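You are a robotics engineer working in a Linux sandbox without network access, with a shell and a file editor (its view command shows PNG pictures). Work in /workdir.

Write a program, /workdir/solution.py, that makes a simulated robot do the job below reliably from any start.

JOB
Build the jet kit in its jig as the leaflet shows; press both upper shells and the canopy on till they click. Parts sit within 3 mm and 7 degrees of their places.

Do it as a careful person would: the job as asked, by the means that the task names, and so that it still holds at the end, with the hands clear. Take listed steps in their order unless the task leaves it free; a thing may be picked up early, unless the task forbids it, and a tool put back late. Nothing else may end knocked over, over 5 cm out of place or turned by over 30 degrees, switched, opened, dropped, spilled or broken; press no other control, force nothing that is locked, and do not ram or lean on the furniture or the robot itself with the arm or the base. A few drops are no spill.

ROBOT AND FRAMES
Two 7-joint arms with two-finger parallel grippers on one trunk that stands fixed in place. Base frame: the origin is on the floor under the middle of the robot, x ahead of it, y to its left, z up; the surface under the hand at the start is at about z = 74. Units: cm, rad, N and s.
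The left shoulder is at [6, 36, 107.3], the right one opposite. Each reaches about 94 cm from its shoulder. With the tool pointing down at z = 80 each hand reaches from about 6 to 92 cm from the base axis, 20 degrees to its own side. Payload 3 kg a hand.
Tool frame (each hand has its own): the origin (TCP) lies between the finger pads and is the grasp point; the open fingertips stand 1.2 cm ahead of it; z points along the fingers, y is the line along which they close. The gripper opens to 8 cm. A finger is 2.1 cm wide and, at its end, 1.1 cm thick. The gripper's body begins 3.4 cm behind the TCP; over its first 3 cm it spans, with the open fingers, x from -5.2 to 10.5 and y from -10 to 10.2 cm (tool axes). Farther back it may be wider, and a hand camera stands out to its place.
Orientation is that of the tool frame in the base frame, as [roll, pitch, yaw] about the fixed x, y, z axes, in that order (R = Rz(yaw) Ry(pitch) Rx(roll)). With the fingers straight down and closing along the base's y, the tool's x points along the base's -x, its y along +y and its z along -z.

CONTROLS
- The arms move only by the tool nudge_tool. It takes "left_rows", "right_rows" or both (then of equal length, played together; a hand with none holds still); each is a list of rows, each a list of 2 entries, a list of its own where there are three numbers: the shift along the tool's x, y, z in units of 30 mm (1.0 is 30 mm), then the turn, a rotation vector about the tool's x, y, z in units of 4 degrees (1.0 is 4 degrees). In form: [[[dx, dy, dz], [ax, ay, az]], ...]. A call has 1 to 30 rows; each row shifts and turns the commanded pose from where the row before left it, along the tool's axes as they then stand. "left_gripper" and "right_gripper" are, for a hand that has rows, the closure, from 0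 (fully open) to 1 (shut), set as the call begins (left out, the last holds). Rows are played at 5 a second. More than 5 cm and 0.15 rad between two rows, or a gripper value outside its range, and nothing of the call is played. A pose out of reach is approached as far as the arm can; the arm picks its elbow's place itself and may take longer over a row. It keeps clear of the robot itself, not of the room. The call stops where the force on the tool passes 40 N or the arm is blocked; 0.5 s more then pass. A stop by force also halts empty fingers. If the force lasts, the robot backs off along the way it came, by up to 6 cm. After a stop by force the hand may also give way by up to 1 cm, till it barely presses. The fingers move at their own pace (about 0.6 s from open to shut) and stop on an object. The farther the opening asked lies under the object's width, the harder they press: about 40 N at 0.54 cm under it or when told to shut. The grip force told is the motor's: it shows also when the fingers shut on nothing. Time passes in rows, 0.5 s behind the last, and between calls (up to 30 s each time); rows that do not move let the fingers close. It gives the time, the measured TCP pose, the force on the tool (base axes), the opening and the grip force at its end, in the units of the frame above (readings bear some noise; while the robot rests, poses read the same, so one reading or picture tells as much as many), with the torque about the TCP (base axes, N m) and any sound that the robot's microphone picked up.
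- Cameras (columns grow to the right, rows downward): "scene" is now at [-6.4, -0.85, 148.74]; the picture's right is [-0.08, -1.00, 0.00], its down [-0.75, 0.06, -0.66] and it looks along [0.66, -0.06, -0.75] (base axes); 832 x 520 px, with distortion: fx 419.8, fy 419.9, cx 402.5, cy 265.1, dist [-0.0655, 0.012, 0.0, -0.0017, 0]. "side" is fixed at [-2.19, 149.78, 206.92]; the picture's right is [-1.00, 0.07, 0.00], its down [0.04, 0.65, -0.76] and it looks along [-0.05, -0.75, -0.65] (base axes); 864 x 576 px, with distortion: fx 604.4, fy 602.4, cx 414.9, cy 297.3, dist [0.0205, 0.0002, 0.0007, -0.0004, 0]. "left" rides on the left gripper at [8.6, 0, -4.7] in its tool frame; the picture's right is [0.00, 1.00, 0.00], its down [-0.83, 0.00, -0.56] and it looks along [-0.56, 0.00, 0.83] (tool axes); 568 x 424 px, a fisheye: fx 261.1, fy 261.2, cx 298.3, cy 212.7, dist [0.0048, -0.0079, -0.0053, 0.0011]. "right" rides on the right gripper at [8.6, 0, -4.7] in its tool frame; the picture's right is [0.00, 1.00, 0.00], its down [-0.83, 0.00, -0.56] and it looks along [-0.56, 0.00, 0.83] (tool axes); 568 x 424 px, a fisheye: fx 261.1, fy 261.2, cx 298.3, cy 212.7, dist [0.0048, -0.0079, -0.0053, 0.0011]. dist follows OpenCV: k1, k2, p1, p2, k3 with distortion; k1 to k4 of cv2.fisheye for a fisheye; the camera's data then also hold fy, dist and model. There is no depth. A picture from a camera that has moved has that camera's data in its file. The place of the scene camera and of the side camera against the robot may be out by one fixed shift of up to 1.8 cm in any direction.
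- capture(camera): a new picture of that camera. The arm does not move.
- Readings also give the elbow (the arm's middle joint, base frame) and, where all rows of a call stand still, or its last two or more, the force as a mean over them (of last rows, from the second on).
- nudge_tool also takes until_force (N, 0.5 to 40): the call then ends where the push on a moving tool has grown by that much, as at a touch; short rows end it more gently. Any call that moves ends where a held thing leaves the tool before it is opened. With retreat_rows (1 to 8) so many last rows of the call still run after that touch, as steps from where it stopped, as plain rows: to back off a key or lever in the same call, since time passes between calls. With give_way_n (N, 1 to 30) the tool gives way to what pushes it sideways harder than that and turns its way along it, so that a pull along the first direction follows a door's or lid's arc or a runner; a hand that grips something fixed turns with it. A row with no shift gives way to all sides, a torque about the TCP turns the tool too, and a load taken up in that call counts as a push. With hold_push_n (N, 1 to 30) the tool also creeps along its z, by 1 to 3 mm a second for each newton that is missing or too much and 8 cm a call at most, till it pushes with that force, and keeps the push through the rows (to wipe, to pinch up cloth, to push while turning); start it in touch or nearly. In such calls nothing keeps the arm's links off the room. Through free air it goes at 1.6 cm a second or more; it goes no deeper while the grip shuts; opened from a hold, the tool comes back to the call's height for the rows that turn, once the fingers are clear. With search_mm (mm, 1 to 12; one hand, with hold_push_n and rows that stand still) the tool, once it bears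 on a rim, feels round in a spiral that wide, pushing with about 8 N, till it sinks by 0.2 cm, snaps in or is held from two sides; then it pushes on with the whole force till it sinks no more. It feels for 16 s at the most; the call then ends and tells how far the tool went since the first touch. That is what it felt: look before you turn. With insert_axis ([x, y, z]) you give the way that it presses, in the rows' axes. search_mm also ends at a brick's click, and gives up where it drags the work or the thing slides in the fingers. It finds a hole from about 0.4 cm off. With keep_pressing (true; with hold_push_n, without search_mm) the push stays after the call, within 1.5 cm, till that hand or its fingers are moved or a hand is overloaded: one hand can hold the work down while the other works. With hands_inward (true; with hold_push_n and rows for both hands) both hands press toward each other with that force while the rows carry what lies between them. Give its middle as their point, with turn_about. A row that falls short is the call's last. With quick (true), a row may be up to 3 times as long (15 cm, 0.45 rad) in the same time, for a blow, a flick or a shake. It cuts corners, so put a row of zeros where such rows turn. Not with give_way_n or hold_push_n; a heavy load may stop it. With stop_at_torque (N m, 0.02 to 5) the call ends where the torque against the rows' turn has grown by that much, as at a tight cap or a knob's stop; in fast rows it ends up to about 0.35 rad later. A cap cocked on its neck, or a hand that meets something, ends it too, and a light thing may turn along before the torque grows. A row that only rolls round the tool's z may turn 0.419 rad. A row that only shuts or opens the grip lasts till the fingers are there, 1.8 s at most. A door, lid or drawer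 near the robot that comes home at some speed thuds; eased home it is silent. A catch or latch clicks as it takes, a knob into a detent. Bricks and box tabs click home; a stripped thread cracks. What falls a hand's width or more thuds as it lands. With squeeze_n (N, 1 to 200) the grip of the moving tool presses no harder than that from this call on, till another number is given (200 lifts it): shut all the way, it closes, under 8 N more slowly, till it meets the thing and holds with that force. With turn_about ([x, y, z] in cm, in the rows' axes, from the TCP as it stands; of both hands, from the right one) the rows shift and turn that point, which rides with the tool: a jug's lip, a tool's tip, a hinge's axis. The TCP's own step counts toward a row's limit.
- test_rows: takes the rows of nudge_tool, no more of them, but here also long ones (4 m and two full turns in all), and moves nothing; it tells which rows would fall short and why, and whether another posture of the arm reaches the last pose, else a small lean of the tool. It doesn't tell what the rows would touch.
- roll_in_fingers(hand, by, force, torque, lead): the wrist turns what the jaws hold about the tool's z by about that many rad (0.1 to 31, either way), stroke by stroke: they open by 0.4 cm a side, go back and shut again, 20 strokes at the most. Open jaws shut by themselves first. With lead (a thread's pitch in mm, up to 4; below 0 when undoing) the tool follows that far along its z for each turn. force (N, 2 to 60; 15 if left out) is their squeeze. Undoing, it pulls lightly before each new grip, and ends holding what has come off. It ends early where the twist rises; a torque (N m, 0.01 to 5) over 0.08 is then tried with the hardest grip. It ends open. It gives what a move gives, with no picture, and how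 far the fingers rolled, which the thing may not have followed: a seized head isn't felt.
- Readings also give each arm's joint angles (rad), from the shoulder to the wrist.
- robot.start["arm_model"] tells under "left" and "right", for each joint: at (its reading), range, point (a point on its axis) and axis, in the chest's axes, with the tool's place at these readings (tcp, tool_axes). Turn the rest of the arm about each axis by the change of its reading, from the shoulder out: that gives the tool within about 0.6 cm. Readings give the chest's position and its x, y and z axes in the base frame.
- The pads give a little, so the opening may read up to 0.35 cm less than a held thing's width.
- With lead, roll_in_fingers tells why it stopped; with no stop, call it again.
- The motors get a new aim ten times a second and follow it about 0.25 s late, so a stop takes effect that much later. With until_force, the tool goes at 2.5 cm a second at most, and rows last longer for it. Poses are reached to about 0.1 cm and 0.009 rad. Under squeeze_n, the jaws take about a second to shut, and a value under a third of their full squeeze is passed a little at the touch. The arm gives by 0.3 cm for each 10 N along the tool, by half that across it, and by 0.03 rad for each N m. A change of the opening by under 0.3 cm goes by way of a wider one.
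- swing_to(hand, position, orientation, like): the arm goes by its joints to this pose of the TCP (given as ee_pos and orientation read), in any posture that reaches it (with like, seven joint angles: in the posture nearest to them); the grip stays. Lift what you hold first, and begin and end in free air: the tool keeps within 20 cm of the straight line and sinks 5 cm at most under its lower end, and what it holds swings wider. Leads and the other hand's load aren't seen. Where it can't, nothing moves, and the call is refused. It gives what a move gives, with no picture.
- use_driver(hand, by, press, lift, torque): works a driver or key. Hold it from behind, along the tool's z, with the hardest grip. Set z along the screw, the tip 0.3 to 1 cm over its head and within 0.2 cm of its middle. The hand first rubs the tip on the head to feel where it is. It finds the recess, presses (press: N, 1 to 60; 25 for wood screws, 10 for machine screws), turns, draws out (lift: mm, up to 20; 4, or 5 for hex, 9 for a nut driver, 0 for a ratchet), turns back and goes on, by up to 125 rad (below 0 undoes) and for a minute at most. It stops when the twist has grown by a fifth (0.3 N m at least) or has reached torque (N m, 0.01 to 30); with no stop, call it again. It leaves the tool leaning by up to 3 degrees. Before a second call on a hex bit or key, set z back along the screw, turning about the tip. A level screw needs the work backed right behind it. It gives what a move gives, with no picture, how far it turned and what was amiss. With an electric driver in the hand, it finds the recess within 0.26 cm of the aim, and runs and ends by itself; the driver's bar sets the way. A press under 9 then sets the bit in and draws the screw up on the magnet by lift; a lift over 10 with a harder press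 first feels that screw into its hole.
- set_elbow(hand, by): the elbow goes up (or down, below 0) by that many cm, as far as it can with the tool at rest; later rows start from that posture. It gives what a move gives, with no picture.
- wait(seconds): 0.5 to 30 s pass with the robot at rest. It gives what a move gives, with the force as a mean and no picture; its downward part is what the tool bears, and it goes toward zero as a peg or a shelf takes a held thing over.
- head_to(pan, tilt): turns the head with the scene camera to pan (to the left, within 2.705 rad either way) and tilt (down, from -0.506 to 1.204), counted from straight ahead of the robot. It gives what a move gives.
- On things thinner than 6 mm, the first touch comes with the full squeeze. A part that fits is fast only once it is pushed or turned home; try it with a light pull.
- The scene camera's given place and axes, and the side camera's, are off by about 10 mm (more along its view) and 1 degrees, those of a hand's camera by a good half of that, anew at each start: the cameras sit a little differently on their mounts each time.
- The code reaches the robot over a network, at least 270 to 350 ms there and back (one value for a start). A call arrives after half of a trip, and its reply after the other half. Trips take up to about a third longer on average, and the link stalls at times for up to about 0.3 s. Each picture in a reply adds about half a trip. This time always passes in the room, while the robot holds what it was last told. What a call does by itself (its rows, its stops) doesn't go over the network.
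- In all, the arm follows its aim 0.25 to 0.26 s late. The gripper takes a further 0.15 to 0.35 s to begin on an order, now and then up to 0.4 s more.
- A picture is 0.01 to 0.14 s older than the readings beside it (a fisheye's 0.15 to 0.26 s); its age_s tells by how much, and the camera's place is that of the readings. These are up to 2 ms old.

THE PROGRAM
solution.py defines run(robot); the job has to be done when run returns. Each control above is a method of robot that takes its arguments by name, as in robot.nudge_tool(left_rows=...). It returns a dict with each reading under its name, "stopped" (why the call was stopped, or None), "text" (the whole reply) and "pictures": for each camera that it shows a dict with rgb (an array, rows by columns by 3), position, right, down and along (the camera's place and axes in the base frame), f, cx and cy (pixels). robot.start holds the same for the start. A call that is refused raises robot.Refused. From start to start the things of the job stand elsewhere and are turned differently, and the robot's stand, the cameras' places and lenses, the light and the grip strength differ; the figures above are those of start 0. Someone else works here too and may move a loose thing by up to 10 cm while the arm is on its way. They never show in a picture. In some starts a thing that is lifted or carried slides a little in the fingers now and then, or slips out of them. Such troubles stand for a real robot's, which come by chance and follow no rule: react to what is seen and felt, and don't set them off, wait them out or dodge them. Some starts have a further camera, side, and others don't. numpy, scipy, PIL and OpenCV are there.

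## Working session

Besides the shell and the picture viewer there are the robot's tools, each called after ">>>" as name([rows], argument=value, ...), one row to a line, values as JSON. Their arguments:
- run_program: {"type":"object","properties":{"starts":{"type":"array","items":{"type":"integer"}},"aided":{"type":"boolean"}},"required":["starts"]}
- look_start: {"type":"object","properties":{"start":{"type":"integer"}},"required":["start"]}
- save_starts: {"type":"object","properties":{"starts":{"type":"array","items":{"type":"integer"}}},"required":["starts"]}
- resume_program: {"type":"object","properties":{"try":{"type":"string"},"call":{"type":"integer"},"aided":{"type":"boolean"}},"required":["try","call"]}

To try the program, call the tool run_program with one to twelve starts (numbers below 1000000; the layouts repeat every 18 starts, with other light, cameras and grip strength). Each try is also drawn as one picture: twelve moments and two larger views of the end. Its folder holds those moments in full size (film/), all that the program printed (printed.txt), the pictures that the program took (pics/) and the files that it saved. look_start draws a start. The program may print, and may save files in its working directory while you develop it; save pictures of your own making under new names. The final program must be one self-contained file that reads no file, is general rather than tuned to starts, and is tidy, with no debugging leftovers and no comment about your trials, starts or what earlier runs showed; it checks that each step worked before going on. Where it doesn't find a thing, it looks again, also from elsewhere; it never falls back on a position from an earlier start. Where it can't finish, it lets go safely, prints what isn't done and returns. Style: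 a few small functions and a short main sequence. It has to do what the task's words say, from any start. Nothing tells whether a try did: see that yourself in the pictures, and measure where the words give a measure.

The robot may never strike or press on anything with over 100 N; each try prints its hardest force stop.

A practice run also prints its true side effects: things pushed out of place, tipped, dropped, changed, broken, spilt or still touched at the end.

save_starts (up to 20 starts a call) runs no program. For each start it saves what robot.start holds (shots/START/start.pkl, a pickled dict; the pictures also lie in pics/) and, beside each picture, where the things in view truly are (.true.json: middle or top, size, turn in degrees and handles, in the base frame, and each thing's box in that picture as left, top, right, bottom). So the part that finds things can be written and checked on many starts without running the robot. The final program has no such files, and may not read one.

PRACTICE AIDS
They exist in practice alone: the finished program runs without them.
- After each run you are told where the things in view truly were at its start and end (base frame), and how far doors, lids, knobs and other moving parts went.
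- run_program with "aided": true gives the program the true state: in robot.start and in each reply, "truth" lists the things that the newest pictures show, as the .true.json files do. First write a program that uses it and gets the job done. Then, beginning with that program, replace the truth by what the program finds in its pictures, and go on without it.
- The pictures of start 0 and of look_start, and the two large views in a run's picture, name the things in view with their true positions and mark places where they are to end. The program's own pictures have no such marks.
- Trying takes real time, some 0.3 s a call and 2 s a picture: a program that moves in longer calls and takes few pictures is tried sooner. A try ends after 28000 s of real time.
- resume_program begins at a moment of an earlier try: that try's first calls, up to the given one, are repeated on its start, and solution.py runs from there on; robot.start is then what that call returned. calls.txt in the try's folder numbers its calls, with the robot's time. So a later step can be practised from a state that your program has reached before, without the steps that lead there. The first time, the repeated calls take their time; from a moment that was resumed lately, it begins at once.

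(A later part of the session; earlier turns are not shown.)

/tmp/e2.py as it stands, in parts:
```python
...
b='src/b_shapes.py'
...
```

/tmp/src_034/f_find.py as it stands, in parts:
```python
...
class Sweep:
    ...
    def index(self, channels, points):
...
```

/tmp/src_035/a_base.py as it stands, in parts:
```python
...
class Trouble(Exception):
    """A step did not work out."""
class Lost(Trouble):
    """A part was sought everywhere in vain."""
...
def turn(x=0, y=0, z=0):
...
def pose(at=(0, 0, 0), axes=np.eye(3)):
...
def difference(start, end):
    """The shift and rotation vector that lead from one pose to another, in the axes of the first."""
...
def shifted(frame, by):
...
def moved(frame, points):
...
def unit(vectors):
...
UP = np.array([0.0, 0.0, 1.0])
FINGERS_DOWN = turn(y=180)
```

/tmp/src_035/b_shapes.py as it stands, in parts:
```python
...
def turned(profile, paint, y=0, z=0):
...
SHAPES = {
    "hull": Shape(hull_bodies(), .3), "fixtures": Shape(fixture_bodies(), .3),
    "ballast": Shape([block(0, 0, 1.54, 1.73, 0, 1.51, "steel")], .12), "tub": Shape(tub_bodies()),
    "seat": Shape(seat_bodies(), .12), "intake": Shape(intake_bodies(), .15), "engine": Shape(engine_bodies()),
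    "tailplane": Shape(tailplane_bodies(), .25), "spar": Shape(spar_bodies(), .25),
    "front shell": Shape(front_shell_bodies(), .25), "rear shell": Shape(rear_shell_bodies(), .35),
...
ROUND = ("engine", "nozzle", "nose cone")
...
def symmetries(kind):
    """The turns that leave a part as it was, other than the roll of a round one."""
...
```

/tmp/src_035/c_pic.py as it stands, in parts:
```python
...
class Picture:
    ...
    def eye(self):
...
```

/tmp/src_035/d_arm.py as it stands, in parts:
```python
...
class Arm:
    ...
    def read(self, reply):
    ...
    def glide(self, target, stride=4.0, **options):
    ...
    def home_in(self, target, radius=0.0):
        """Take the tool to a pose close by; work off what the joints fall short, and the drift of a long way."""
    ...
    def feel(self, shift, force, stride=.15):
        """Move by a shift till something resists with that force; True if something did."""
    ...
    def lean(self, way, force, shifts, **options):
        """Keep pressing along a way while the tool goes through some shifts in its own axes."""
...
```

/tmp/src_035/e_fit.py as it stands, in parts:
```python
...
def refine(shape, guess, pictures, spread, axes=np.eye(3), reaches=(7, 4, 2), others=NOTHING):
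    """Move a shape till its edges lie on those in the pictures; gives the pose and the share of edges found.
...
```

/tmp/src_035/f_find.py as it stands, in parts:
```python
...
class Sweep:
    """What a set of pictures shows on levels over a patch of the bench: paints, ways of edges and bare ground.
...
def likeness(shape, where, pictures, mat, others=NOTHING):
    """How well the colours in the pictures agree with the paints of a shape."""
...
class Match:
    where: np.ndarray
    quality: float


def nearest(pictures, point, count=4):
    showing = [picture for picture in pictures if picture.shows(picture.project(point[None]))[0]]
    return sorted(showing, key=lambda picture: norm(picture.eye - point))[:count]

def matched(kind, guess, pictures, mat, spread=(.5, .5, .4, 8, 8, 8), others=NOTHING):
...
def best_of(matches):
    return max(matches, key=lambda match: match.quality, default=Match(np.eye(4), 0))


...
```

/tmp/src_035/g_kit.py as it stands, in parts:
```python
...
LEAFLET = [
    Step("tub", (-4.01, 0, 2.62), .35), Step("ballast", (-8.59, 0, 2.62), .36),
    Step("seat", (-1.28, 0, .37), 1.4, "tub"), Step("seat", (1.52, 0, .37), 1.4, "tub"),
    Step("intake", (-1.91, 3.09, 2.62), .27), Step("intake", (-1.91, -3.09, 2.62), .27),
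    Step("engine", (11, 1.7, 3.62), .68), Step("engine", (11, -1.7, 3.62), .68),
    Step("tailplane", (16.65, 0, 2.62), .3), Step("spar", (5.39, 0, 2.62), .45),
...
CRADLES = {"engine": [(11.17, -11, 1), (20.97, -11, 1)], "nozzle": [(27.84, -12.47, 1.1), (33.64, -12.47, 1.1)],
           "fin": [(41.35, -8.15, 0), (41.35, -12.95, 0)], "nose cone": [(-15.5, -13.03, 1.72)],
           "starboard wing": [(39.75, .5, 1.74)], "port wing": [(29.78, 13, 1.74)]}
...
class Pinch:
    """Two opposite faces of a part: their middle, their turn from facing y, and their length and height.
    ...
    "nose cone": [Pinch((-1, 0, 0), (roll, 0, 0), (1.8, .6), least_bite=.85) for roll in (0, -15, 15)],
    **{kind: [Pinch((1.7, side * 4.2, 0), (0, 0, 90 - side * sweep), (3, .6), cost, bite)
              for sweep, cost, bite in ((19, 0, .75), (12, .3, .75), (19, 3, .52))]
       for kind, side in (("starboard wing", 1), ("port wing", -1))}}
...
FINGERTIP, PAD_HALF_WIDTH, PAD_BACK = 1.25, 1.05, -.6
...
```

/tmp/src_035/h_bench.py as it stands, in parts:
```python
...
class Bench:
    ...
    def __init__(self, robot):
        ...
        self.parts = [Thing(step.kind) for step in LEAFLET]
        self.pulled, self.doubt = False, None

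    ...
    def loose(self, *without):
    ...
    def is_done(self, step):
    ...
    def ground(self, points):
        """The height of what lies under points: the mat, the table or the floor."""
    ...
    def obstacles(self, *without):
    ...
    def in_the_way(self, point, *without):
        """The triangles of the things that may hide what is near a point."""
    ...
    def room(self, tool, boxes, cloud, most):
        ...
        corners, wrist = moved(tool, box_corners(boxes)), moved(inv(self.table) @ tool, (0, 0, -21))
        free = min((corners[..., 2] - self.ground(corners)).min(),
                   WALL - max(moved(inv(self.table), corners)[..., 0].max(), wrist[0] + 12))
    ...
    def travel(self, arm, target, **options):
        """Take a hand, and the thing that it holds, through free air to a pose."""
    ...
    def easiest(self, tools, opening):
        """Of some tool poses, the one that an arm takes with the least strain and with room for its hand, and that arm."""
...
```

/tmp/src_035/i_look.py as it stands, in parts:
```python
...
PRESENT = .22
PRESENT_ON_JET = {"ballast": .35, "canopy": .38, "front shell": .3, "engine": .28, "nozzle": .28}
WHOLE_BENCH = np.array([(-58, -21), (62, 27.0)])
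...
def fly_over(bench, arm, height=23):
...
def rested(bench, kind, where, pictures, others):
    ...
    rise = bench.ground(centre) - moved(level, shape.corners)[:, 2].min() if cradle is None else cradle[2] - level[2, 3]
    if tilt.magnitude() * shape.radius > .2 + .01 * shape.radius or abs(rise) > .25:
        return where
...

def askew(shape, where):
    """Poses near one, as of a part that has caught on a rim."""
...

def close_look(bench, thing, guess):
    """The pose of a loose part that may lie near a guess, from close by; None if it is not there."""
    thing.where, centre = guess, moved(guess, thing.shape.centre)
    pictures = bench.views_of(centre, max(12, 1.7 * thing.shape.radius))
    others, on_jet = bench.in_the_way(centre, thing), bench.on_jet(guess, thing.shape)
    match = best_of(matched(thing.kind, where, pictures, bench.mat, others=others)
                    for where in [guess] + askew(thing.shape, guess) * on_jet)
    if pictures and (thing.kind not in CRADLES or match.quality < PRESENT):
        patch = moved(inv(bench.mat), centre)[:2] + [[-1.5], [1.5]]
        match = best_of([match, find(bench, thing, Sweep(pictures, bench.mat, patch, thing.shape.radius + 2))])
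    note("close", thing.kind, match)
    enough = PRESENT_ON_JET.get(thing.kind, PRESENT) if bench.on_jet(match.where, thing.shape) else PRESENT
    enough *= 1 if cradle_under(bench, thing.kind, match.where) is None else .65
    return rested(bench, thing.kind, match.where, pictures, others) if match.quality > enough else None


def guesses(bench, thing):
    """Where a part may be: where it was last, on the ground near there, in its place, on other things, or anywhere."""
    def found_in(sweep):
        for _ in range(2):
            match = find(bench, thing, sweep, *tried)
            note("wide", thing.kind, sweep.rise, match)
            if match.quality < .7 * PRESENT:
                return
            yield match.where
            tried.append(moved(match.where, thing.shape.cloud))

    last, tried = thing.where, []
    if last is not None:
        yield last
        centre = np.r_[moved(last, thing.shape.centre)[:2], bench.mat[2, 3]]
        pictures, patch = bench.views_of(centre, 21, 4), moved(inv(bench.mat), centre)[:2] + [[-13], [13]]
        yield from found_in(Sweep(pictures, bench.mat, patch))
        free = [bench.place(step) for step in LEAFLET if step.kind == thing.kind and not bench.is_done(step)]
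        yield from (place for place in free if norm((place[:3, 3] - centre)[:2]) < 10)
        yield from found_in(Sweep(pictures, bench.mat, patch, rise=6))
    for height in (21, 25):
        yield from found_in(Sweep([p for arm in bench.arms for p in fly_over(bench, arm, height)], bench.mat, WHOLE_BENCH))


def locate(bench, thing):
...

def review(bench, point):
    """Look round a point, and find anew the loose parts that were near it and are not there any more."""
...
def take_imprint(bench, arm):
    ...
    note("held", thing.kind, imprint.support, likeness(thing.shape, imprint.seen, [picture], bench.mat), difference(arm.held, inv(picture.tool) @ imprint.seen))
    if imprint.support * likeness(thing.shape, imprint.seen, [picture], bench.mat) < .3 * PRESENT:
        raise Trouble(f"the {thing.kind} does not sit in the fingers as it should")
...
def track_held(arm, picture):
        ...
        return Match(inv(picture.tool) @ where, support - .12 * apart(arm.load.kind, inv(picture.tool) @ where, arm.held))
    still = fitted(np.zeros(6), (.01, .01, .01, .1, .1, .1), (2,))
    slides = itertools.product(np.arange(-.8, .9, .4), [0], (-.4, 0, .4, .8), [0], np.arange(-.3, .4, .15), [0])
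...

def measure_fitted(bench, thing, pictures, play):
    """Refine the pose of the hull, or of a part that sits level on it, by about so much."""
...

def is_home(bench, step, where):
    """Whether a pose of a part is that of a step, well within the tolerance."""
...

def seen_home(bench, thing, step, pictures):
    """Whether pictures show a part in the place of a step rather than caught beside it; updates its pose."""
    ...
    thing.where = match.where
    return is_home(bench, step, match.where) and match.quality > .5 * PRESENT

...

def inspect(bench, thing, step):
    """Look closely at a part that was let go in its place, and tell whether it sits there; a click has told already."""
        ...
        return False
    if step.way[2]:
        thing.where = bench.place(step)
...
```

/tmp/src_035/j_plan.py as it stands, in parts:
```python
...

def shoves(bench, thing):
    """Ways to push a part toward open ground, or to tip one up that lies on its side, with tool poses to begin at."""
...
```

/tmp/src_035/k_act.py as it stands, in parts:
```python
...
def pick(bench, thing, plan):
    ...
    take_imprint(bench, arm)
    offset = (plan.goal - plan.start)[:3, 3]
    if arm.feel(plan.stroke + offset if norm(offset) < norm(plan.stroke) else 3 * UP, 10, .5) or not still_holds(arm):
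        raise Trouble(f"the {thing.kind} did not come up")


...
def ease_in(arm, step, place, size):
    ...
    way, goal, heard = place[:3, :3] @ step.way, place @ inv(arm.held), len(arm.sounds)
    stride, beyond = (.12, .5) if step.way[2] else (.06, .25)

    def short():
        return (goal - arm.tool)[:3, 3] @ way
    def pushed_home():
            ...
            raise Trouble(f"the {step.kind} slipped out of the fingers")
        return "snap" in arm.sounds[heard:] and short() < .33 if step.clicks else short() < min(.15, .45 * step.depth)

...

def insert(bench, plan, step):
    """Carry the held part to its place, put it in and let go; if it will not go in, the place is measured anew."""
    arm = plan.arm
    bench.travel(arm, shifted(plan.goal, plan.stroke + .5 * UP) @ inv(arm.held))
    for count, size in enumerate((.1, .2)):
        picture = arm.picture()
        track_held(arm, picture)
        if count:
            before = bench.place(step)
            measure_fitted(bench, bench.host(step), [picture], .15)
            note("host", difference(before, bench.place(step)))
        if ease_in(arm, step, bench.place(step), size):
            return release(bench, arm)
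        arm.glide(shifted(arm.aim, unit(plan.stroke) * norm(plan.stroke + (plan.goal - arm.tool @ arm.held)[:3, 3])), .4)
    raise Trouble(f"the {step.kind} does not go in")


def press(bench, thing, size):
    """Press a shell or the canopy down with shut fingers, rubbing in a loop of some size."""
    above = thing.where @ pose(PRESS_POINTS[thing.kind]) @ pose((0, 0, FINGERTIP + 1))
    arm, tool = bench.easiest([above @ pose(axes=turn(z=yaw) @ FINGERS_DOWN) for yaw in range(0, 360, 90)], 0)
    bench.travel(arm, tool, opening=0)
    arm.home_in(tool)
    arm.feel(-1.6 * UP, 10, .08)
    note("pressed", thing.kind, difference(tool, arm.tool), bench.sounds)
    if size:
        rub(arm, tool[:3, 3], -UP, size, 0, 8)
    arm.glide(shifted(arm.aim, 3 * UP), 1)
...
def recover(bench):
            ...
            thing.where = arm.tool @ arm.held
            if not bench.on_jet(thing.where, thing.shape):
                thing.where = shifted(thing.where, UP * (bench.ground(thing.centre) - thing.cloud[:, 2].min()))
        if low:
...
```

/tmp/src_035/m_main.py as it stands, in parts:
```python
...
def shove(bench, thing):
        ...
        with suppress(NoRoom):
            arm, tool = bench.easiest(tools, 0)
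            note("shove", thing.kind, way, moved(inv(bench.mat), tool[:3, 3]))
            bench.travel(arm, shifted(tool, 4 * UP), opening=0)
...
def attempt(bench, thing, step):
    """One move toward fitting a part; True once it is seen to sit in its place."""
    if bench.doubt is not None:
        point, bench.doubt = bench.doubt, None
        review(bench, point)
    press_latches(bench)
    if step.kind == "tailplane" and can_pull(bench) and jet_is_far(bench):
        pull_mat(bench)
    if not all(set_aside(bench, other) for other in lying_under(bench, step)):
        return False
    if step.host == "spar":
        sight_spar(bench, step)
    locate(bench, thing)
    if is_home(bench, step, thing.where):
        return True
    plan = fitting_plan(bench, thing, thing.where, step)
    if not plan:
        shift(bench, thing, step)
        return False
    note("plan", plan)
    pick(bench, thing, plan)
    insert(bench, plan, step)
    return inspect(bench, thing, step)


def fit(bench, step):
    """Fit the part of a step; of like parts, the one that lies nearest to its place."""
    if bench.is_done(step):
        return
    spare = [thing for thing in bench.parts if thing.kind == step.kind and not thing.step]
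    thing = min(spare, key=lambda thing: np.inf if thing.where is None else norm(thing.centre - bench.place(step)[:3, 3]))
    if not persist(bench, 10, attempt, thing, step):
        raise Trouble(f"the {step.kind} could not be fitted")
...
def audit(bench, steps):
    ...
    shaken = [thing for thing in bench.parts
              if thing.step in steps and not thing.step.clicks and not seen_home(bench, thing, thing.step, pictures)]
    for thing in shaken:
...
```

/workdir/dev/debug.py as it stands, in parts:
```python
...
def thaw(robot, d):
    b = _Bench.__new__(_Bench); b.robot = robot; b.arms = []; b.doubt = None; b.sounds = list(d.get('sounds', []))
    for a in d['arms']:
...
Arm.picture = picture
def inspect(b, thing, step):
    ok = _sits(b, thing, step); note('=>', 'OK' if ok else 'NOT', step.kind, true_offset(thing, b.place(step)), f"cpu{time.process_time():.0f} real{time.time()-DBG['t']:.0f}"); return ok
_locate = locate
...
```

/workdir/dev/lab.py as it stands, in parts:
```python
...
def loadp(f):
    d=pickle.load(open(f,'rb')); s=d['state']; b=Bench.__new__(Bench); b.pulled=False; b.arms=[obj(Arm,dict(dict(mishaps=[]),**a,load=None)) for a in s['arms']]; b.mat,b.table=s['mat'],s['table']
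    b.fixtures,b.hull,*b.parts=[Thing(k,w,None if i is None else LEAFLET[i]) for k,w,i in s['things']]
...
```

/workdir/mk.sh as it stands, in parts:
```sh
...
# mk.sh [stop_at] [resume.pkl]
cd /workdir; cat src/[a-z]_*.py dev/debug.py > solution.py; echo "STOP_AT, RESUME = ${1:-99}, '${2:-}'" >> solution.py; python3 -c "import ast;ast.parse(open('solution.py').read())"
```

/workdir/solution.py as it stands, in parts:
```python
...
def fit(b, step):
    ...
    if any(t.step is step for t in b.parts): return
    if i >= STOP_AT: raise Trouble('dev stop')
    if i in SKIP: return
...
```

```bash
cd /workdir && cat dev/ed.py && python3 - <<'E'
exec(open('/workdir/dev/ed.py').read())
L='src/i_look.py'; K='src/k_act.py'; M='src/m_main.py'
sub(L,'''PRESENT_ON_JET =''','''USUAL = {"tub": .44, "ballast": .27, "seat": .41, "intake": .48, "engine": .41, "tailplane": .57, "spar": .62, "front shell": .48,
         "rear shell": .5, "fin": .41, "canopy": .6, "nozzle": .4, "nose cone": .56, "starboard wing": .8, "port wing": .8}
PRESENT_ON_JET =''')
cut(L,'''    if tilt.magnitude() * shape.radius > .2''','''def askew''','''    off = max(tilt.magnitude() * shape.radius / (.2 + .01 * shape.radius), abs(rise) / .25)
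    level, support = refine(shape, shifted(level, rise * UP), pictures, (.2, .2, .005, .05, .05, 3), reaches=(4, 2), others=others)
    as_measured = refine(shape, where, pictures, (.1, .1, .1, 1, 1, 1), reaches=(2,), others=others)[1]
    return level if off < 1 or off < 3 and support > .92 * as_measured else where


''')
cut(L,'''def close_look''','''def review''','''def close_look(bench, thing, guess):
    """The match for a loose part that may lie near a guess, from close by; of no quality if it is not there."""
    thing.where, centre = guess, moved(guess, thing.shape.centre)
    pictures = bench.views_of(centre, max(12, 1.7 * thing.shape.radius))
    others, on_jet = bench.in_the_way(centre, thing), bench.on_jet(guess, thing.shape)
    match = best_of(matched(thing.kind, where, pictures, bench.mat, others=others)
                    for where in [guess] + askew(thing.shape, guess) * on_jet)
    if pictures and (thing.kind not in CRADLES or not is_sure(thing, match)):
        patch = moved(inv(bench.mat), centre)[:2] + [[-1.5], [1.5]]
        match = best_of([match, find(bench, thing, Sweep(pictures, bench.mat, patch, thing.shape.radius + 2))])
    for _ in range(3 if match.quality else 0):
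        match = best_of([match, matched(thing.kind, match.where, pictures, bench.mat, others=others)])
    note("close", thing.kind, match)
    enough = PRESENT_ON_JET.get(thing.kind, PRESENT) if bench.on_jet(match.where, thing.shape) else PRESENT
    enough *= 1 if cradle_under(bench, thing.kind, match.where) is None else .65
    return Match(rested(bench, thing.kind, match.where, pictures, others), match.quality) if match.quality > enough else NO_MATCH


def is_sure(thing, match):
    return match.quality > .72 * USUAL[thing.kind]


def found_in(bench, thing, sweep, tried):
    """The best two poses for a part in a sweep, away from the points that were tried before."""
    for _ in range(2):
        match = find(bench, thing, sweep, *tried)
        note("wide", thing.kind, sweep.rise, match)
        if match.quality < .7 * PRESENT:
            return
        yield match.where
        tried.append(moved(match.where, thing.shape.cloud))


def guesses_near(bench, thing, last, tried):
    """Where a part may be: where it was last, on the ground near there, in its place, or on other things."""
    yield last
    centre = np.r_[moved(last, thing.shape.centre)[:2], bench.mat[2, 3]]
    pictures, patch = bench.views_of(centre, 21, 4), moved(inv(bench.mat), centre)[:2] + [[-13], [13]]
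    yield from found_in(bench, thing, Sweep(pictures, bench.mat, patch), tried)
    free = [bench.place(step) for step in LEAFLET if step.kind == thing.kind and not bench.is_done(step)]
    yield from (place for place in free if norm((place[:3, 3] - centre)[:2]) < 10)
    yield from found_in(bench, thing, Sweep(pictures, bench.mat, patch, rise=6), [])


def guesses_anywhere(bench, thing, tried):
    for height, rise in ((21, 0), (25, 6)):
        pictures = [picture for arm in bench.arms for picture in fly_over(bench, arm, height)]
        yield from found_in(bench, thing, Sweep(pictures, bench.mat, WHOLE_BENCH, rise=rise), tried)


def locate(bench, thing):
    """Measure a loose part, wherever it has got to; a poor match is taken only if there is no better one near by."""
    best, tried = NO_MATCH, []
    near = () if thing.where is None else guesses_near(bench, thing, thing.where, tried)
    for guesses in (near, guesses_anywhere(bench, thing, tried)):
        for guess in guesses:
            best = best_of([best, close_look(bench, thing, guess)])
            if is_sure(thing, best):
                break
        thing.where = best.where if best.quality else None
        if best.quality:
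            return
    raise Lost(f"the {thing.kind} is nowhere to be seen")


''')
sub('src/f_find.py','''default=Match(np.eye(4), 0))''','''default=NO_MATCH)''')
sub('src/f_find.py','''    quality: float

''','''    quality: float


NO_MATCH = Match(np.eye(4), 0)

''')
sub(L,'''    if imprint.support * likeness(thing.shape, imprint.seen, [picture], bench.mat) < .3 * PRESENT:''','''    if imprint.support < .2 or likeness(thing.shape, imprint.seen, [picture], bench.mat) < .04:''')
cut(L,'''    still = fitted(np.zeros(6)''','''def measure_fitted''','''    still, slid = fitted(np.zeros(6), (.01, .01, .01, .1, .1, .1), (2,)), NO_MATCH
    for yaws, enough in (([0], .65), ((-.08, .08), .45)):
        if max(still.quality, slid.quality) < enough:
            slides = itertools.product(np.arange(-.8, .9, .4), [0], (-.4, 0, .4, .8), [0], np.arange(-.3, .4, .15), yaws)
            slid = best_of([slid, *(fitted(np.array(slide), (.2, .06, .2, 2, 5, 2), (5, 2)) for slide in slides)])
    note("track", arm.load.kind, len(arm.imprint.edges), still, slid, difference(arm.held, slid.where) if slid.quality else "")
    sank = (picture.tool @ (arm.held - slid.where))[2, 3] > .2
    if slid.quality > (1.22 if sank else 1.4) * still.quality + .03:
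        arm.held = slid.where
    arm.load.where = picture.tool @ arm.held
    if max(still.quality, slid.quality) < .28:
        raise Trouble(f"the {arm.load.kind} has shifted in the fingers")


''')
cut(L,'''def is_home''','''def seen_home''','''def misfit(bench, step, where):
    """How far a pose of a part stands out of the place of a step, how far aside it is, and by how many degrees it is turned."""
    place, middle = bench.place(step), pose(SHAPES[step.kind].centre)
    where = min((where @ same for same in symmetries(step.kind)), key=lambda where: norm(where - place))
    error = difference(place @ middle, where @ middle)
    note("misfit", step.kind, error)
    return -error[:3] @ step.way, norm(np.cross(error[:3], step.way)), np.degrees(norm(error[4:] if step.kind in ROUND else error[3:]))


def is_home(bench, step, where, out=0.0):
    """Whether a pose of a part is that of a step, or stands out of it by no more than so much."""
    proud, aside, angle = misfit(bench, step, where)
    most_aside, most_angle = (.65, 10) if not step.way[2] else (.45, 8) if step.depth > .8 else (.28, 6)
    return -.4 < proud < min(.22, .55 * step.depth) + out and aside < most_aside + min(out, .1) and angle < most_angle


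''')
sub(L,'''def seen_home(bench, thing, step, pictures):''','''def seen_home(bench, thing, step, pictures, out=0.0):''')
sub(L,'''    return is_home(bench, step, match.where) and''','''    return is_home(bench, step, match.where, out) and''')
cut(L,'''def inspect''','''    if step.way[2]:''','''def look_at_place(bench, step):
    """Pictures of the place of a step, in which the part that takes it is measured anew."""
    shape, host = SHAPES[step.kind], bench.host(step)
    pictures = look_at_jet(bench, moved(bench.place(step), shape.centre), max(12, 1.5 * shape.radius))
    if step.host == "spar":
        host.where = bench.place(host.step)
    elif step.host != "hull":
        measure_fitted(bench, host, pictures, .08)
    return pictures


def inspect(bench, thing, step, out=0.0):
    """Look closely at a part that was let go in its place, and tell whether it sits there; a click has told already."""
    pictures = look_at_place(bench, step)
    if not seen_home(bench, thing, step, pictures, out) and not step.clicks:
        return False
''')
# acting
sub(K,'''        return "snap" in arm.sounds[heard:] and short() < .33 if step.clicks else short() < min(.15, .45 * step.depth)''',
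'''        return "snap" in arm.sounds[heard:] and short() < .33 if step.clicks else short() < enough''')
sub(K,'''    stride, beyond = (.12, .5) if step.way[2] else (.06, .25)
''','''    stride, beyond = (.12, .5) if step.way[2] else (.06, .25)
    enough = .45 if step.kind == "nozzle" else min(.15, .45 * step.depth)
''')
cut(K,'''def insert''','''def press(''','''def insert(bench, plan, step):
    """Carry the held part to its place, put it in and let go."""
    arm = plan.arm
    bench.travel(arm, shifted(plan.goal, plan.stroke + .5 * UP) @ inv(arm.held))
    for size in (.1, .2):
        track_held(arm, arm.picture())
        if ease_in(arm, step, bench.place(step), size):
            return release(bench, arm)
        arm.glide(shifted(arm.aim, unit(plan.stroke) * norm(plan.stroke + (plan.goal - arm.tool @ arm.held)[:3, 3])), .4)
    raise Trouble(f"the {step.kind} does not go in")


def push_nozzle(bench, nozzle):
    """Push a nozzle right onto its stub with the leading edge of the shut fingers."""
    axes = bench.hull.where[:3, :3]
    ahead, behind = -axes[:, 0], nozzle.where[:3, 3] + axes[:, 0] * (nozzle.shape.corners[:, 0].max() + .8)
    edge = pose((PAD_HALF_WIDTH, 0, FINGERTIP))
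    arm, tool = bench.easiest([pose(behind, axes @ turn(y=lean) @ FINGERS_DOWN) @ inv(edge) for lean in (42, 48, 54)], 0)
    bench.travel(arm, tool, opening=0)
    arm.home_in(tool)
    arm.feel(2.2 * ahead, 3, .1)
    arm.lean(ahead, 3, np.zeros((6, 3)))
    note("pushed", difference(pose(tool[:3, 3], axes), pose(arm.tool[:3, 3], axes)), arm.force)
    arm.glide(shifted(arm.aim, -1.5 * ahead), .5)


''')
sub(K,'''            if not bench.on_jet(thing.where, thing.shape):
''','''            if norm((thing.where - arm.plan.start)[:2, 3]) < 1.5:
                thing.where = arm.plan.start
            elif not bench.on_jet(thing.where, thing.shape):
''')
cut(M,'''    if bench.doubt is not None:''','''def fit(''','''    if bench.doubt is not None:
        point, bench.doubt = bench.doubt, None
        review(bench, point)
        if norm((point - bench.place(step)[:3, 3])[:2]) < 8:
            look_at_place(bench, step)
    press_latches(bench)
    if step.kind == "tailplane" and can_pull(bench) and jet_is_far(bench):
        pull_mat(bench)
    if not all(set_aside(bench, other) for other in lying_under(bench, step)):
        return False
    if step.host == "spar" and not (thing.where is not None and bench.on_jet(thing.where, thing.shape)):
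        sight_spar(bench, step)
    locate(bench, thing)
    if is_home(bench, step, thing.where):
        return True
    if not (step.kind == "nozzle" and is_home(bench, step, thing.where, out=step.depth - .7)):
        plan = fitting_plan(bench, thing, thing.where, step)
        if not plan:
            shift(bench, thing, step)
            return False
        note("plan", plan)
        pick(bench, thing, plan)
        insert(bench, plan, step)
    if step.kind == "nozzle":
        push_nozzle(bench, thing)
        return inspect(bench, thing, step, out=.12)
    return inspect(bench, thing, step)


''')
sub(M,'''thing.step, pictures)]''','''thing.step, pictures, .12)]''')
sub(M,'''            arm, tool = bench.easiest(tools, 0)
            note("shove"''','''            arm, tool = bench.easiest([tool for tool in tools if all(norm(tool - old) > 2 for old in bench.shoved)], 0)
            bench.shoved.append(tool)
            note("shove"''')
sub('src/h_bench.py','''        self.pulled, self.doubt = False, None''','''        self.pulled, self.doubt, self.shoved = False, None, []''')
sub('dev/debug.py','''def inspect(b, thing, step):
    ok = _sits(b, thing, step)''','''def inspect(b, thing, step, **k):
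    ok = _sits(b, thing, step, **k)''')
sub('dev/debug.py','''b.doubt = None;''','''b.doubt = None; b.shoved = [];''')
E
sed -i 's/b.pulled=False; b.arms/b.pulled=False; b.shoved=[]; b.arms/' dev/lab.py
sed -n '/^class Sweep/,/^def exposure/p' src/f_find.py | head -110
```

```text
def sub(p,old,new,cnt=1):
    p='/workdir/'+p; s=open(p).read(); assert old in s,(p,old); open(p,'w').write(s.replace(old,new,cnt))
def cut(p,a,b,new):
    p='/workdir/'+p; s=open(p).read(); i=s.index(a); j=s.index(b,i) if b else len(s); open(p,'w').write(s[:i]+new+s[j:])
class Sweep:
    """What a set of pictures shows on levels over a patch of the bench: paints, ways of edges and bare ground.

    A part may lie on the ground or, in a sweep with some rise, up to so high on other things.
    """

    def __init__(self, pictures, mat, corners, margin=11, rise=0):
        corners = np.clip(corners, *TABLE_CORNERS)
        self.xs, self.ys = (np.arange(low - margin, high + margin, CELL) for low, high in corners.T)
        self.pictures, self.mat, self.spots, self.rise = pictures, mat, lattice(self.xs, self.ys, [0])[:, :, 0], rise
        self.levels, self.inside = np.arange(-MAT_THICKNESS, rise + TALLEST_TEMPLATE + .1, .5), within(corners, self.spots)
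        total = np.zeros((len(self.levels), len(self.xs), len(self.ys), len(PAINTS) + 3), np.float32)
        for picture in pictures:
            self.add(total, picture)
        total /= total[..., -1:] + .01
        *paints, cosine, sine, _ = np.moveaxis(total, -1, 0)
        ways = [np.float16(np.cos(angle) * cosine + np.sin(angle) * sine) for angle in np.arange(8) * np.pi / 4]
        self.volume = np.stack([np.maximum(*paints[:2]), *paints[1:], *ways], out=np.empty((len(PAINTS) + 8, *sine.shape), np.float16))
        self.edginess = cv2.blur(np.hypot(cosine, sine)[2:7].mean(0), (7, 7)) * self.inside

    def add(self, total, picture):
        eye = moved(inv(self.mat), picture.eye)
        near = tuple(slice(*np.searchsorted(axis, (at - 1.2 * eye[2], at + 1.2 * eye[2])))
                     for axis, at in zip((self.xs, self.ys), eye))
        spots, smooth = self.spots[near], cv2.GaussianBlur(picture.plain, (0, 0), 1).astype(np.float32)
        if min(spots.shape[:2]) < 3:
            return
        weight = np.float32(1 + (norm(spots[..., :2] - eye[:2], axis=-1) / eye[2]) ** 2) ** -4
        odds = odds_table()[picture.tones(self.mat)]
        for level, z in zip(total, self.levels):
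            pixels = picture.project(moved(self.mat, spots + z * UP))
            view = picture.sample(smooth, pixels)
            across, along = np.gradient(view, axis=(0, 1)) / (view.mean(2, keepdims=True) + 25)
            edge = np.dstack([dot(along, along) - dot(across, across), -2 * dot(across, along)])
            edge /= np.hypot(edge[..., :1], edge[..., 1:]) + .08 ** 2
            layers = np.dstack([picture.sample(odds, pixels) / np.float32(255), edge, np.ones_like(weight)])
            level[near] += layers * (weight * picture.shows(pixels))[..., None]

    def cells(self, offsets):
        return (offsets[:, :2] / CELL).round().astype(int) @ (len(self.ys), 1)

    def relief(self, points):
        """The height over each spot of the ground or of the highest of some points."""
        heights = np.float32(np.where(within(MAT_CORNERS, self.spots), 0, -MAT_THICKNESS))
        points = points[within(self.spots[[0, -1], [0, -1], :2], points)]
        np.maximum.at(heights.ravel(), self.cells(points - self.spots[0, 0]), points[:, 2] - .2)
        return cv2.morphologyEx(heights, cv2.MORPH_CLOSE, np.ones((3, 3))).ravel()

    def likely_spots(self, shape, taken):
        """Spots where the middle of a shape may be: away from taken points or, in a sweep with some rise, close to them."""
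        clearance = KDTree(taken * (1, 1, 0)).query(self.spots, distance_upper_bound=shape.radius)[0]
        if self.rise:
            return self.spots[self.inside & (clearance < shape.radius)]
        paints = self.volume[np.bincount(shape.paints).argmax(), 1:7].mean(0, np.float32)
        promise = cv2.dilate(cv2.blur(paints, (5, 5)) + .2, np.ones((7, 7))) * np.minimum(self.edginess, .2) * (clearance > .8)
        return self.spots.reshape(-1, 3)[np.argsort(-promise.ravel())[:min(7000, np.count_nonzero(promise > 0))]]

    def matches(self, pattern, spots, relief, yaws):
        """The best spots for a template that is let down onto a relief, at each yaw, with their scores."""
        skin, paints, edges, ways, around, underside, rest = pattern
        points, flat, cells = np.vstack([skin, around, edges]), self.volume.ravel(), self.cells(spots - self.spots[0, 0])[:, None]
        weights = np.float32(np.concatenate([np.full(len(p), w / len(p)) for p, w in ((skin, 1.5), (around, .8), (edges, 2))]))
        levels = (2 * np.clip(points[:, 2], 0, TALLEST_TEMPLATE)).round().astype(int)
        for yaw in yaws if len(spots) else ():
            bases = (relief[cells + self.cells(underside @ turn(z=yaw).T)] - np.float32(underside[:, 2])).max(1)
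            bases = np.clip((2 * bases).round() / 2, -MAT_THICKNESS, self.rise)
            starts = cells + np.searchsorted(self.levels, bases)[:, None] * len(relief)
            channels = np.r_[paints, 0 * around[:, 0], len(PAINTS) + ((ways + yaw) / 22.5).round() % 8].astype(int)
            offsets = (channels * len(self.levels) + levels) * len(relief) + self.cells(points @ turn(z=yaw).T)
            some = np.argsort(-flat[starts + offsets[::5]] @ weights[::5])[:300]
            scores = flat[starts[some] + offsets] @ weights
            for _ in range(3):
                best = some[scores.argmax()]
                yield scores.max(), pose(spots[best] + bases[best] * UP, turn(z=yaw)) @ rest
                scores[norm(spots[some] - spots[best], axis=1) < 2.5] = -9

    def proposals(self, kind, taken):
        """For the few best sites, the best upright and other poses (in the mat's frame) of a part."""
        shape, found, sites = SHAPES[kind], [], []
        spots, yaws = self.likely_spots(shape, taken), np.arange(0, 360, 360 / (int(14 * shape.radius) + 6))
        uneven = within(MAT_CORNERS, spots, -shape.radius) & ~within(MAT_CORNERS, spots, 1) | (self.rise > 0)
        relief = self.relief(taken if self.rise else taken[:0])
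        for patterns, allowed in zip(templates(kind, self.rise > 0), (spots, spots[uneven])):
            found += [match for pattern in patterns for match in self.matches(pattern, allowed, relief, yaws)]
        for _, where in sorted(found, key=lambda entry: -entry[0])[:20000]:
            centre = moved(where, shape.centre)
            site = next((site for site in sites if norm((site[0] - centre)[:2]) < 2.5), None)
            if site is None and len(sites) < 5:
                sites.append(site := (centre, [], []))
            like = site and site[1 + (where[2, 2] > .9999)]
            if site and len(like) < 4 and all(apart(kind, where, other) > .2 * shape.radius + .5 for other in like):
                like.append(where)
        return [poses for _, *poses in sites]


def apart(kind, first, second):
    """How far the corners of a part lie apart, at most, between two poses."""
    corners = spread_out(SHAPES[kind].corners, 16)
    return min(norm(moved(first @ same, corners) - moved(second, corners), axis=1).max() for same in symmetries(kind))


def likeness(shape, where, pictures, mat, others=NOTHING):
    """How well the colours in the pictures agree with the paints of a shape."""
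    chosen, agreed, total = spread_out(np.arange(len(shape.skin)), 400), 0, 1e-6
    for picture in pictures:
        seen = chosen[shape.in_sight(shape.skin[chosen], where, picture, others)]
        if len(seen):
            points = moved(where, shape.skin[seen])
            facing = np.abs(dot(unit(points - picture.eye), shape.normals[seen] @ where[:3, :3].T))
            columns, rows = picture.project(points).round().astype(int).T
```

```bash
cd /workdir && python3 - <<'E'
exec(open('/workdir/dev/ed.py').read())
L='src/i_look.py'
sub(L,'''    for height, rise in ((21, 0), (25, 6)):''','''    for height in (21, 25):''')
sub(L,'''WHOLE_BENCH, rise=rise), tried)''','''WHOLE_BENCH), tried)''')
E
cat > dev/drops.py <<'E'

# ---- development only: let go of each part once on its way, to practise the recovery
START = int(re.findall(r'start(\d+)', os.getcwd())[-1])
RNG = np.random.default_rng(START)
SKIP, STOP_AT = (range(8), 99) if START % 2 else ((), 10)
TODROP = set(range(10, 20) if START % 2 else range(10))
exec(globals().get('DROPSETUP', ''))
_travel, _dfit = _Bench.travel, fit
def travel(b, arm, target, **options):
    if arm.load and DBG.get('step') in TODROP:
        TODROP.discard(DBG['step']); _follow = arm.follow
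        def follow(path, **k):
            del arm.follow
            i = int(RNG.integers(0, max(1, len(path) - 4)))
            if i: arm.play_i = None; _follow(path[:i], rest=0)
            _follow(path[i:i + 4], rest=0, opening=min(8, arm.gap + 1.2)); arm.set_fingers(0)
            note('DROP', arm.load.kind, f'{i}/{len(path)}', moved(inv(b.mat) @ arm.tool @ arm.held, arm.load.shape.centre), arm.gap)
            raise Trouble('I let go')
        arm.follow = follow
    return _travel(b, arm, target, **options)
_Bench.travel = travel
def fit(b, step):
    i = DBG['step'] = LEAFLET.index(step)
    if i in DBG.setdefault('failed', set()) or step.host != 'hull' and not b.host(step).step: return
    try: _dfit(b, step)
    except Trouble as t:
        if 'dev stop' in str(t): raise
        note('FAIL', step.kind, t); DBG['failed'].add(i)
        with suppress(Trouble): recover(b)
E
./mk.sh && cat dev/drops.py >> solution.py && python3 - <<'E'
exec(open('/workdir/dev/lab.py').read())
P=pics('035_start103',1016,1021); b=P[0].bench
t=[t for t in b.parts if t.kind=='starboard wing'][0]
o=b.in_the_way(t.centre,t); m=matched(t.kind,t.where,P,b.mat,others=o)
for i in range(3):
    m=best_of([m,matched(t.kind,m.where,P,b.mat,others=o)]); T=inv(b.mat)@m.where; print(m.quality,T[:3,3],rpy(T))
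w=rested(b,t.kind,m.where,P,o); T=inv(b.mat)@w; print(T[:3,3],rpy(T))
t.where=w
show('a',np.hstack([crop(p,t.centre,16,25,m.where,t.shape,o) for p in P]))
p=fitting_plan(b,t,w,LEAFLET[18]); print(p and describe(b,p))
# 95 wing
P=pics('035_start95',1205,1210); b=P[0].bench
t=[t for t in b.parts if t.kind=='port wing'][0]
o=b.in_the_way(t.centre,t); m=matched(t.kind,t.where,P,b.mat,others=o); print(m.quality)
patch = moved(inv(b.mat), t.centre)[:2] + [[-1.5], [1.5]]
m=best_of([m,find(b,t,Sweep(P,b.mat,patch,t.shape.radius+2))])
for i in range(3):
    m=best_of([m,matched(t.kind,m.where,P,b.mat,others=o)]); T=inv(b.mat)@m.where; print(m.quality,T[:3,3],rpy(T))
E
```

```text
0.8237776787420682 [4.69 4.47 0.73] [-1.51  2.57 -0.16]
0.8237776787420682 [4.69 4.47 0.73] [-1.51  2.57 -0.16]
0.8237776787420682 [4.69 4.47 0.73] [-1.51  2.57 -0.16]
[4.69 4.47 0.73] [-1.51  2.57 -0.16]
None
0.23837246074151844
0.23837246074151844 [29.77 13.45  0.21] [-5.52  7.3  -0.8 ]
0.23837246074151844 [29.77 13.45  0.21] [-5.52  7.3  -0.8 ]
0.23837246074151844 [29.77 13.45  0.21] [-5.52  7.3  -0.8 ]
```

View /workdir/v/a.png

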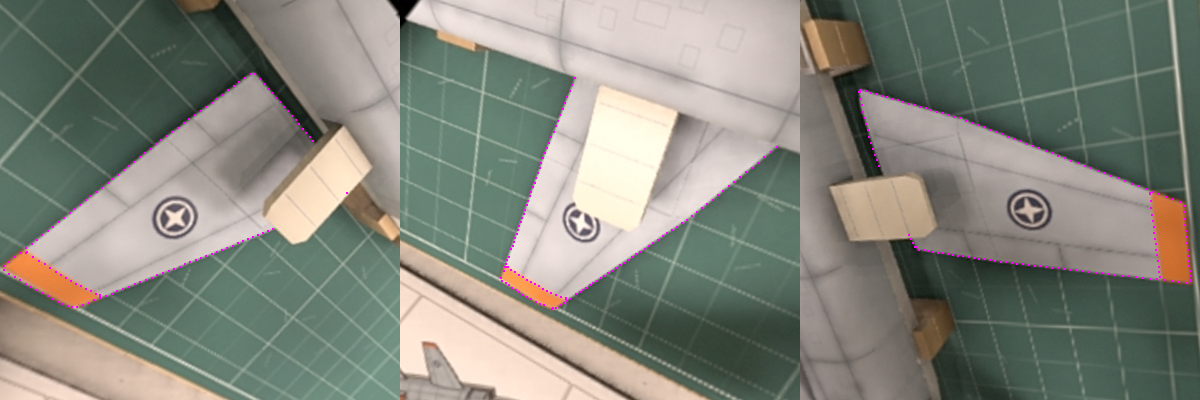

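```bash
cd /workdir && python3 - <<'E'
exec(open('/workdir/dev/ed.py').read())
G='src/g_kit.py'; K='src/k_act.py'; J='src/j_plan.py'
sub(G,'''    **{kind: [Pinch((1.7, side * 4.2, 0), (0, 0, 90 - side * sweep), (3, .6), cost, bite)
              for sweep, cost, bite in ((19, 0, .75), (12, .3, .75), (19, 3, .52))]''','''    **{kind: [Pinch((1.7, side * 4.2, 0), (roll, 0, 90 - side * sweep), (3, .6), cost, bite)
              for sweep, roll, cost, bite in ((19, 0, 0, .75), (12, 0, .3, .75), (19, 0, 3, .55), (19, -3, 3, .65), (19, 3, 3, .65))]''')
sub('src/h_bench.py','''free = min((corners[..., 2] - self.ground(corners)).min(),''','''free = min((corners[..., 2] - self.ground(corners)).min() + .08,''')
sub(J,'''def shoves(''','''def way_out(bench, thing):
    """The shift that takes a part from under whatever hangs over it, if anything does."""
    others, points = KDTree(bench.obstacles(thing)), thing.cloud
    for far, heading in itertools.product((0, 2, 4, 6), range(0, 360, 30)):
        aside = far * turn(z=heading)[:, 0]
        path = np.vstack([np.linspace(aside / 5, aside, 5) + .5 * UP, aside + np.arange(1, 7, .5)[:, None] * UP])
        if all(others.query(points + shift, distance_upper_bound=.1)[0].min() > .1 for shift in path[0 if far else 6:]):
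            return aside
    return np.zeros(3)


def shoves(''')
sub(K,'''    offset = (plan.goal - plan.start)[:3, 3]
    if arm.feel(plan.stroke + offset if norm(offset) < norm(plan.stroke) else 3 * UP, 10, .5) or not still_holds(arm):
        raise Trouble(f"the {thing.kind} did not come up")
''','''    offset, aside = (plan.goal - plan.start)[:3, 3], way_out(bench, thing)
    strokes = [plan.stroke + offset] if norm(offset) < norm(plan.stroke) else [.5 * UP, aside] * bool(aside.any()) + [3 * UP]
    if any(arm.feel(stroke, 10, .5) for stroke in strokes) or not still_holds(arm):
        raise Trouble(f"the {thing.kind} did not come up")
''')
E
python3 - <<'E'
exec(open('/workdir/dev/lab.py').read())
P=pics('035_start103',1016,1021); b=P[0].bench
t=[t for t in b.parts if t.kind=='starboard wing'][0]
t0=time.time(); p=fitting_plan(b,t,t.where,LEAFLET[18]); print(p and describe(b,p), time.time()-t0, moved(inv(b.mat),(p.start@p.grip.tool)[:3,3]), way_out(b,t)@b.mat[:3,:3], time.time()-t0)
for r in ('035_start91','035_start100','035_start103'):
  for i in (0,8,12,15):
    b=loads(r,i); t0=time.time(); print([(t.kind,w) for t in b.loose() if (w:=way_out(b,t)).any()],round(time.time()-t0,1),end=' ')
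P=pics('035_start95',1189,1198); b=P[0].bench
t=[t for t in b.parts if t.kind=='port wing'][0]
patch = moved(inv(b.mat), t.centre)[:2] + [[-13], [13]]
for rise in (0,6):
    t0=time.time(); m=find(b,t,Sweep(P,b.mat,patch,rise=rise)); T=inv(b.mat)@m.where; print(len(P),m.quality,T[:3,3],rpy(T),time.time()-t0)
E
```

```text
l w6.3 c2.2 lean14/13 16.15818762779236 [6.3  8.46 1.75] [-0.  4.  0.] 16.237199068069458
[] 0.4 [] 0.3 [] 0.1 [] 0.1 [] 0.4 [] 0.2 [] 0.2 [] 0.1 [] 0.4 [] 0.3 [] 0.2 [] 0.1 4 0.407505544062172 [29.59 13.28  1.65] [3.27 5.31 1.99] 5.933588743209839
4 0.8441214933342782 [29.63 13.21  1.78] [0.09 0.19 0.34] 27.543214559555054
```

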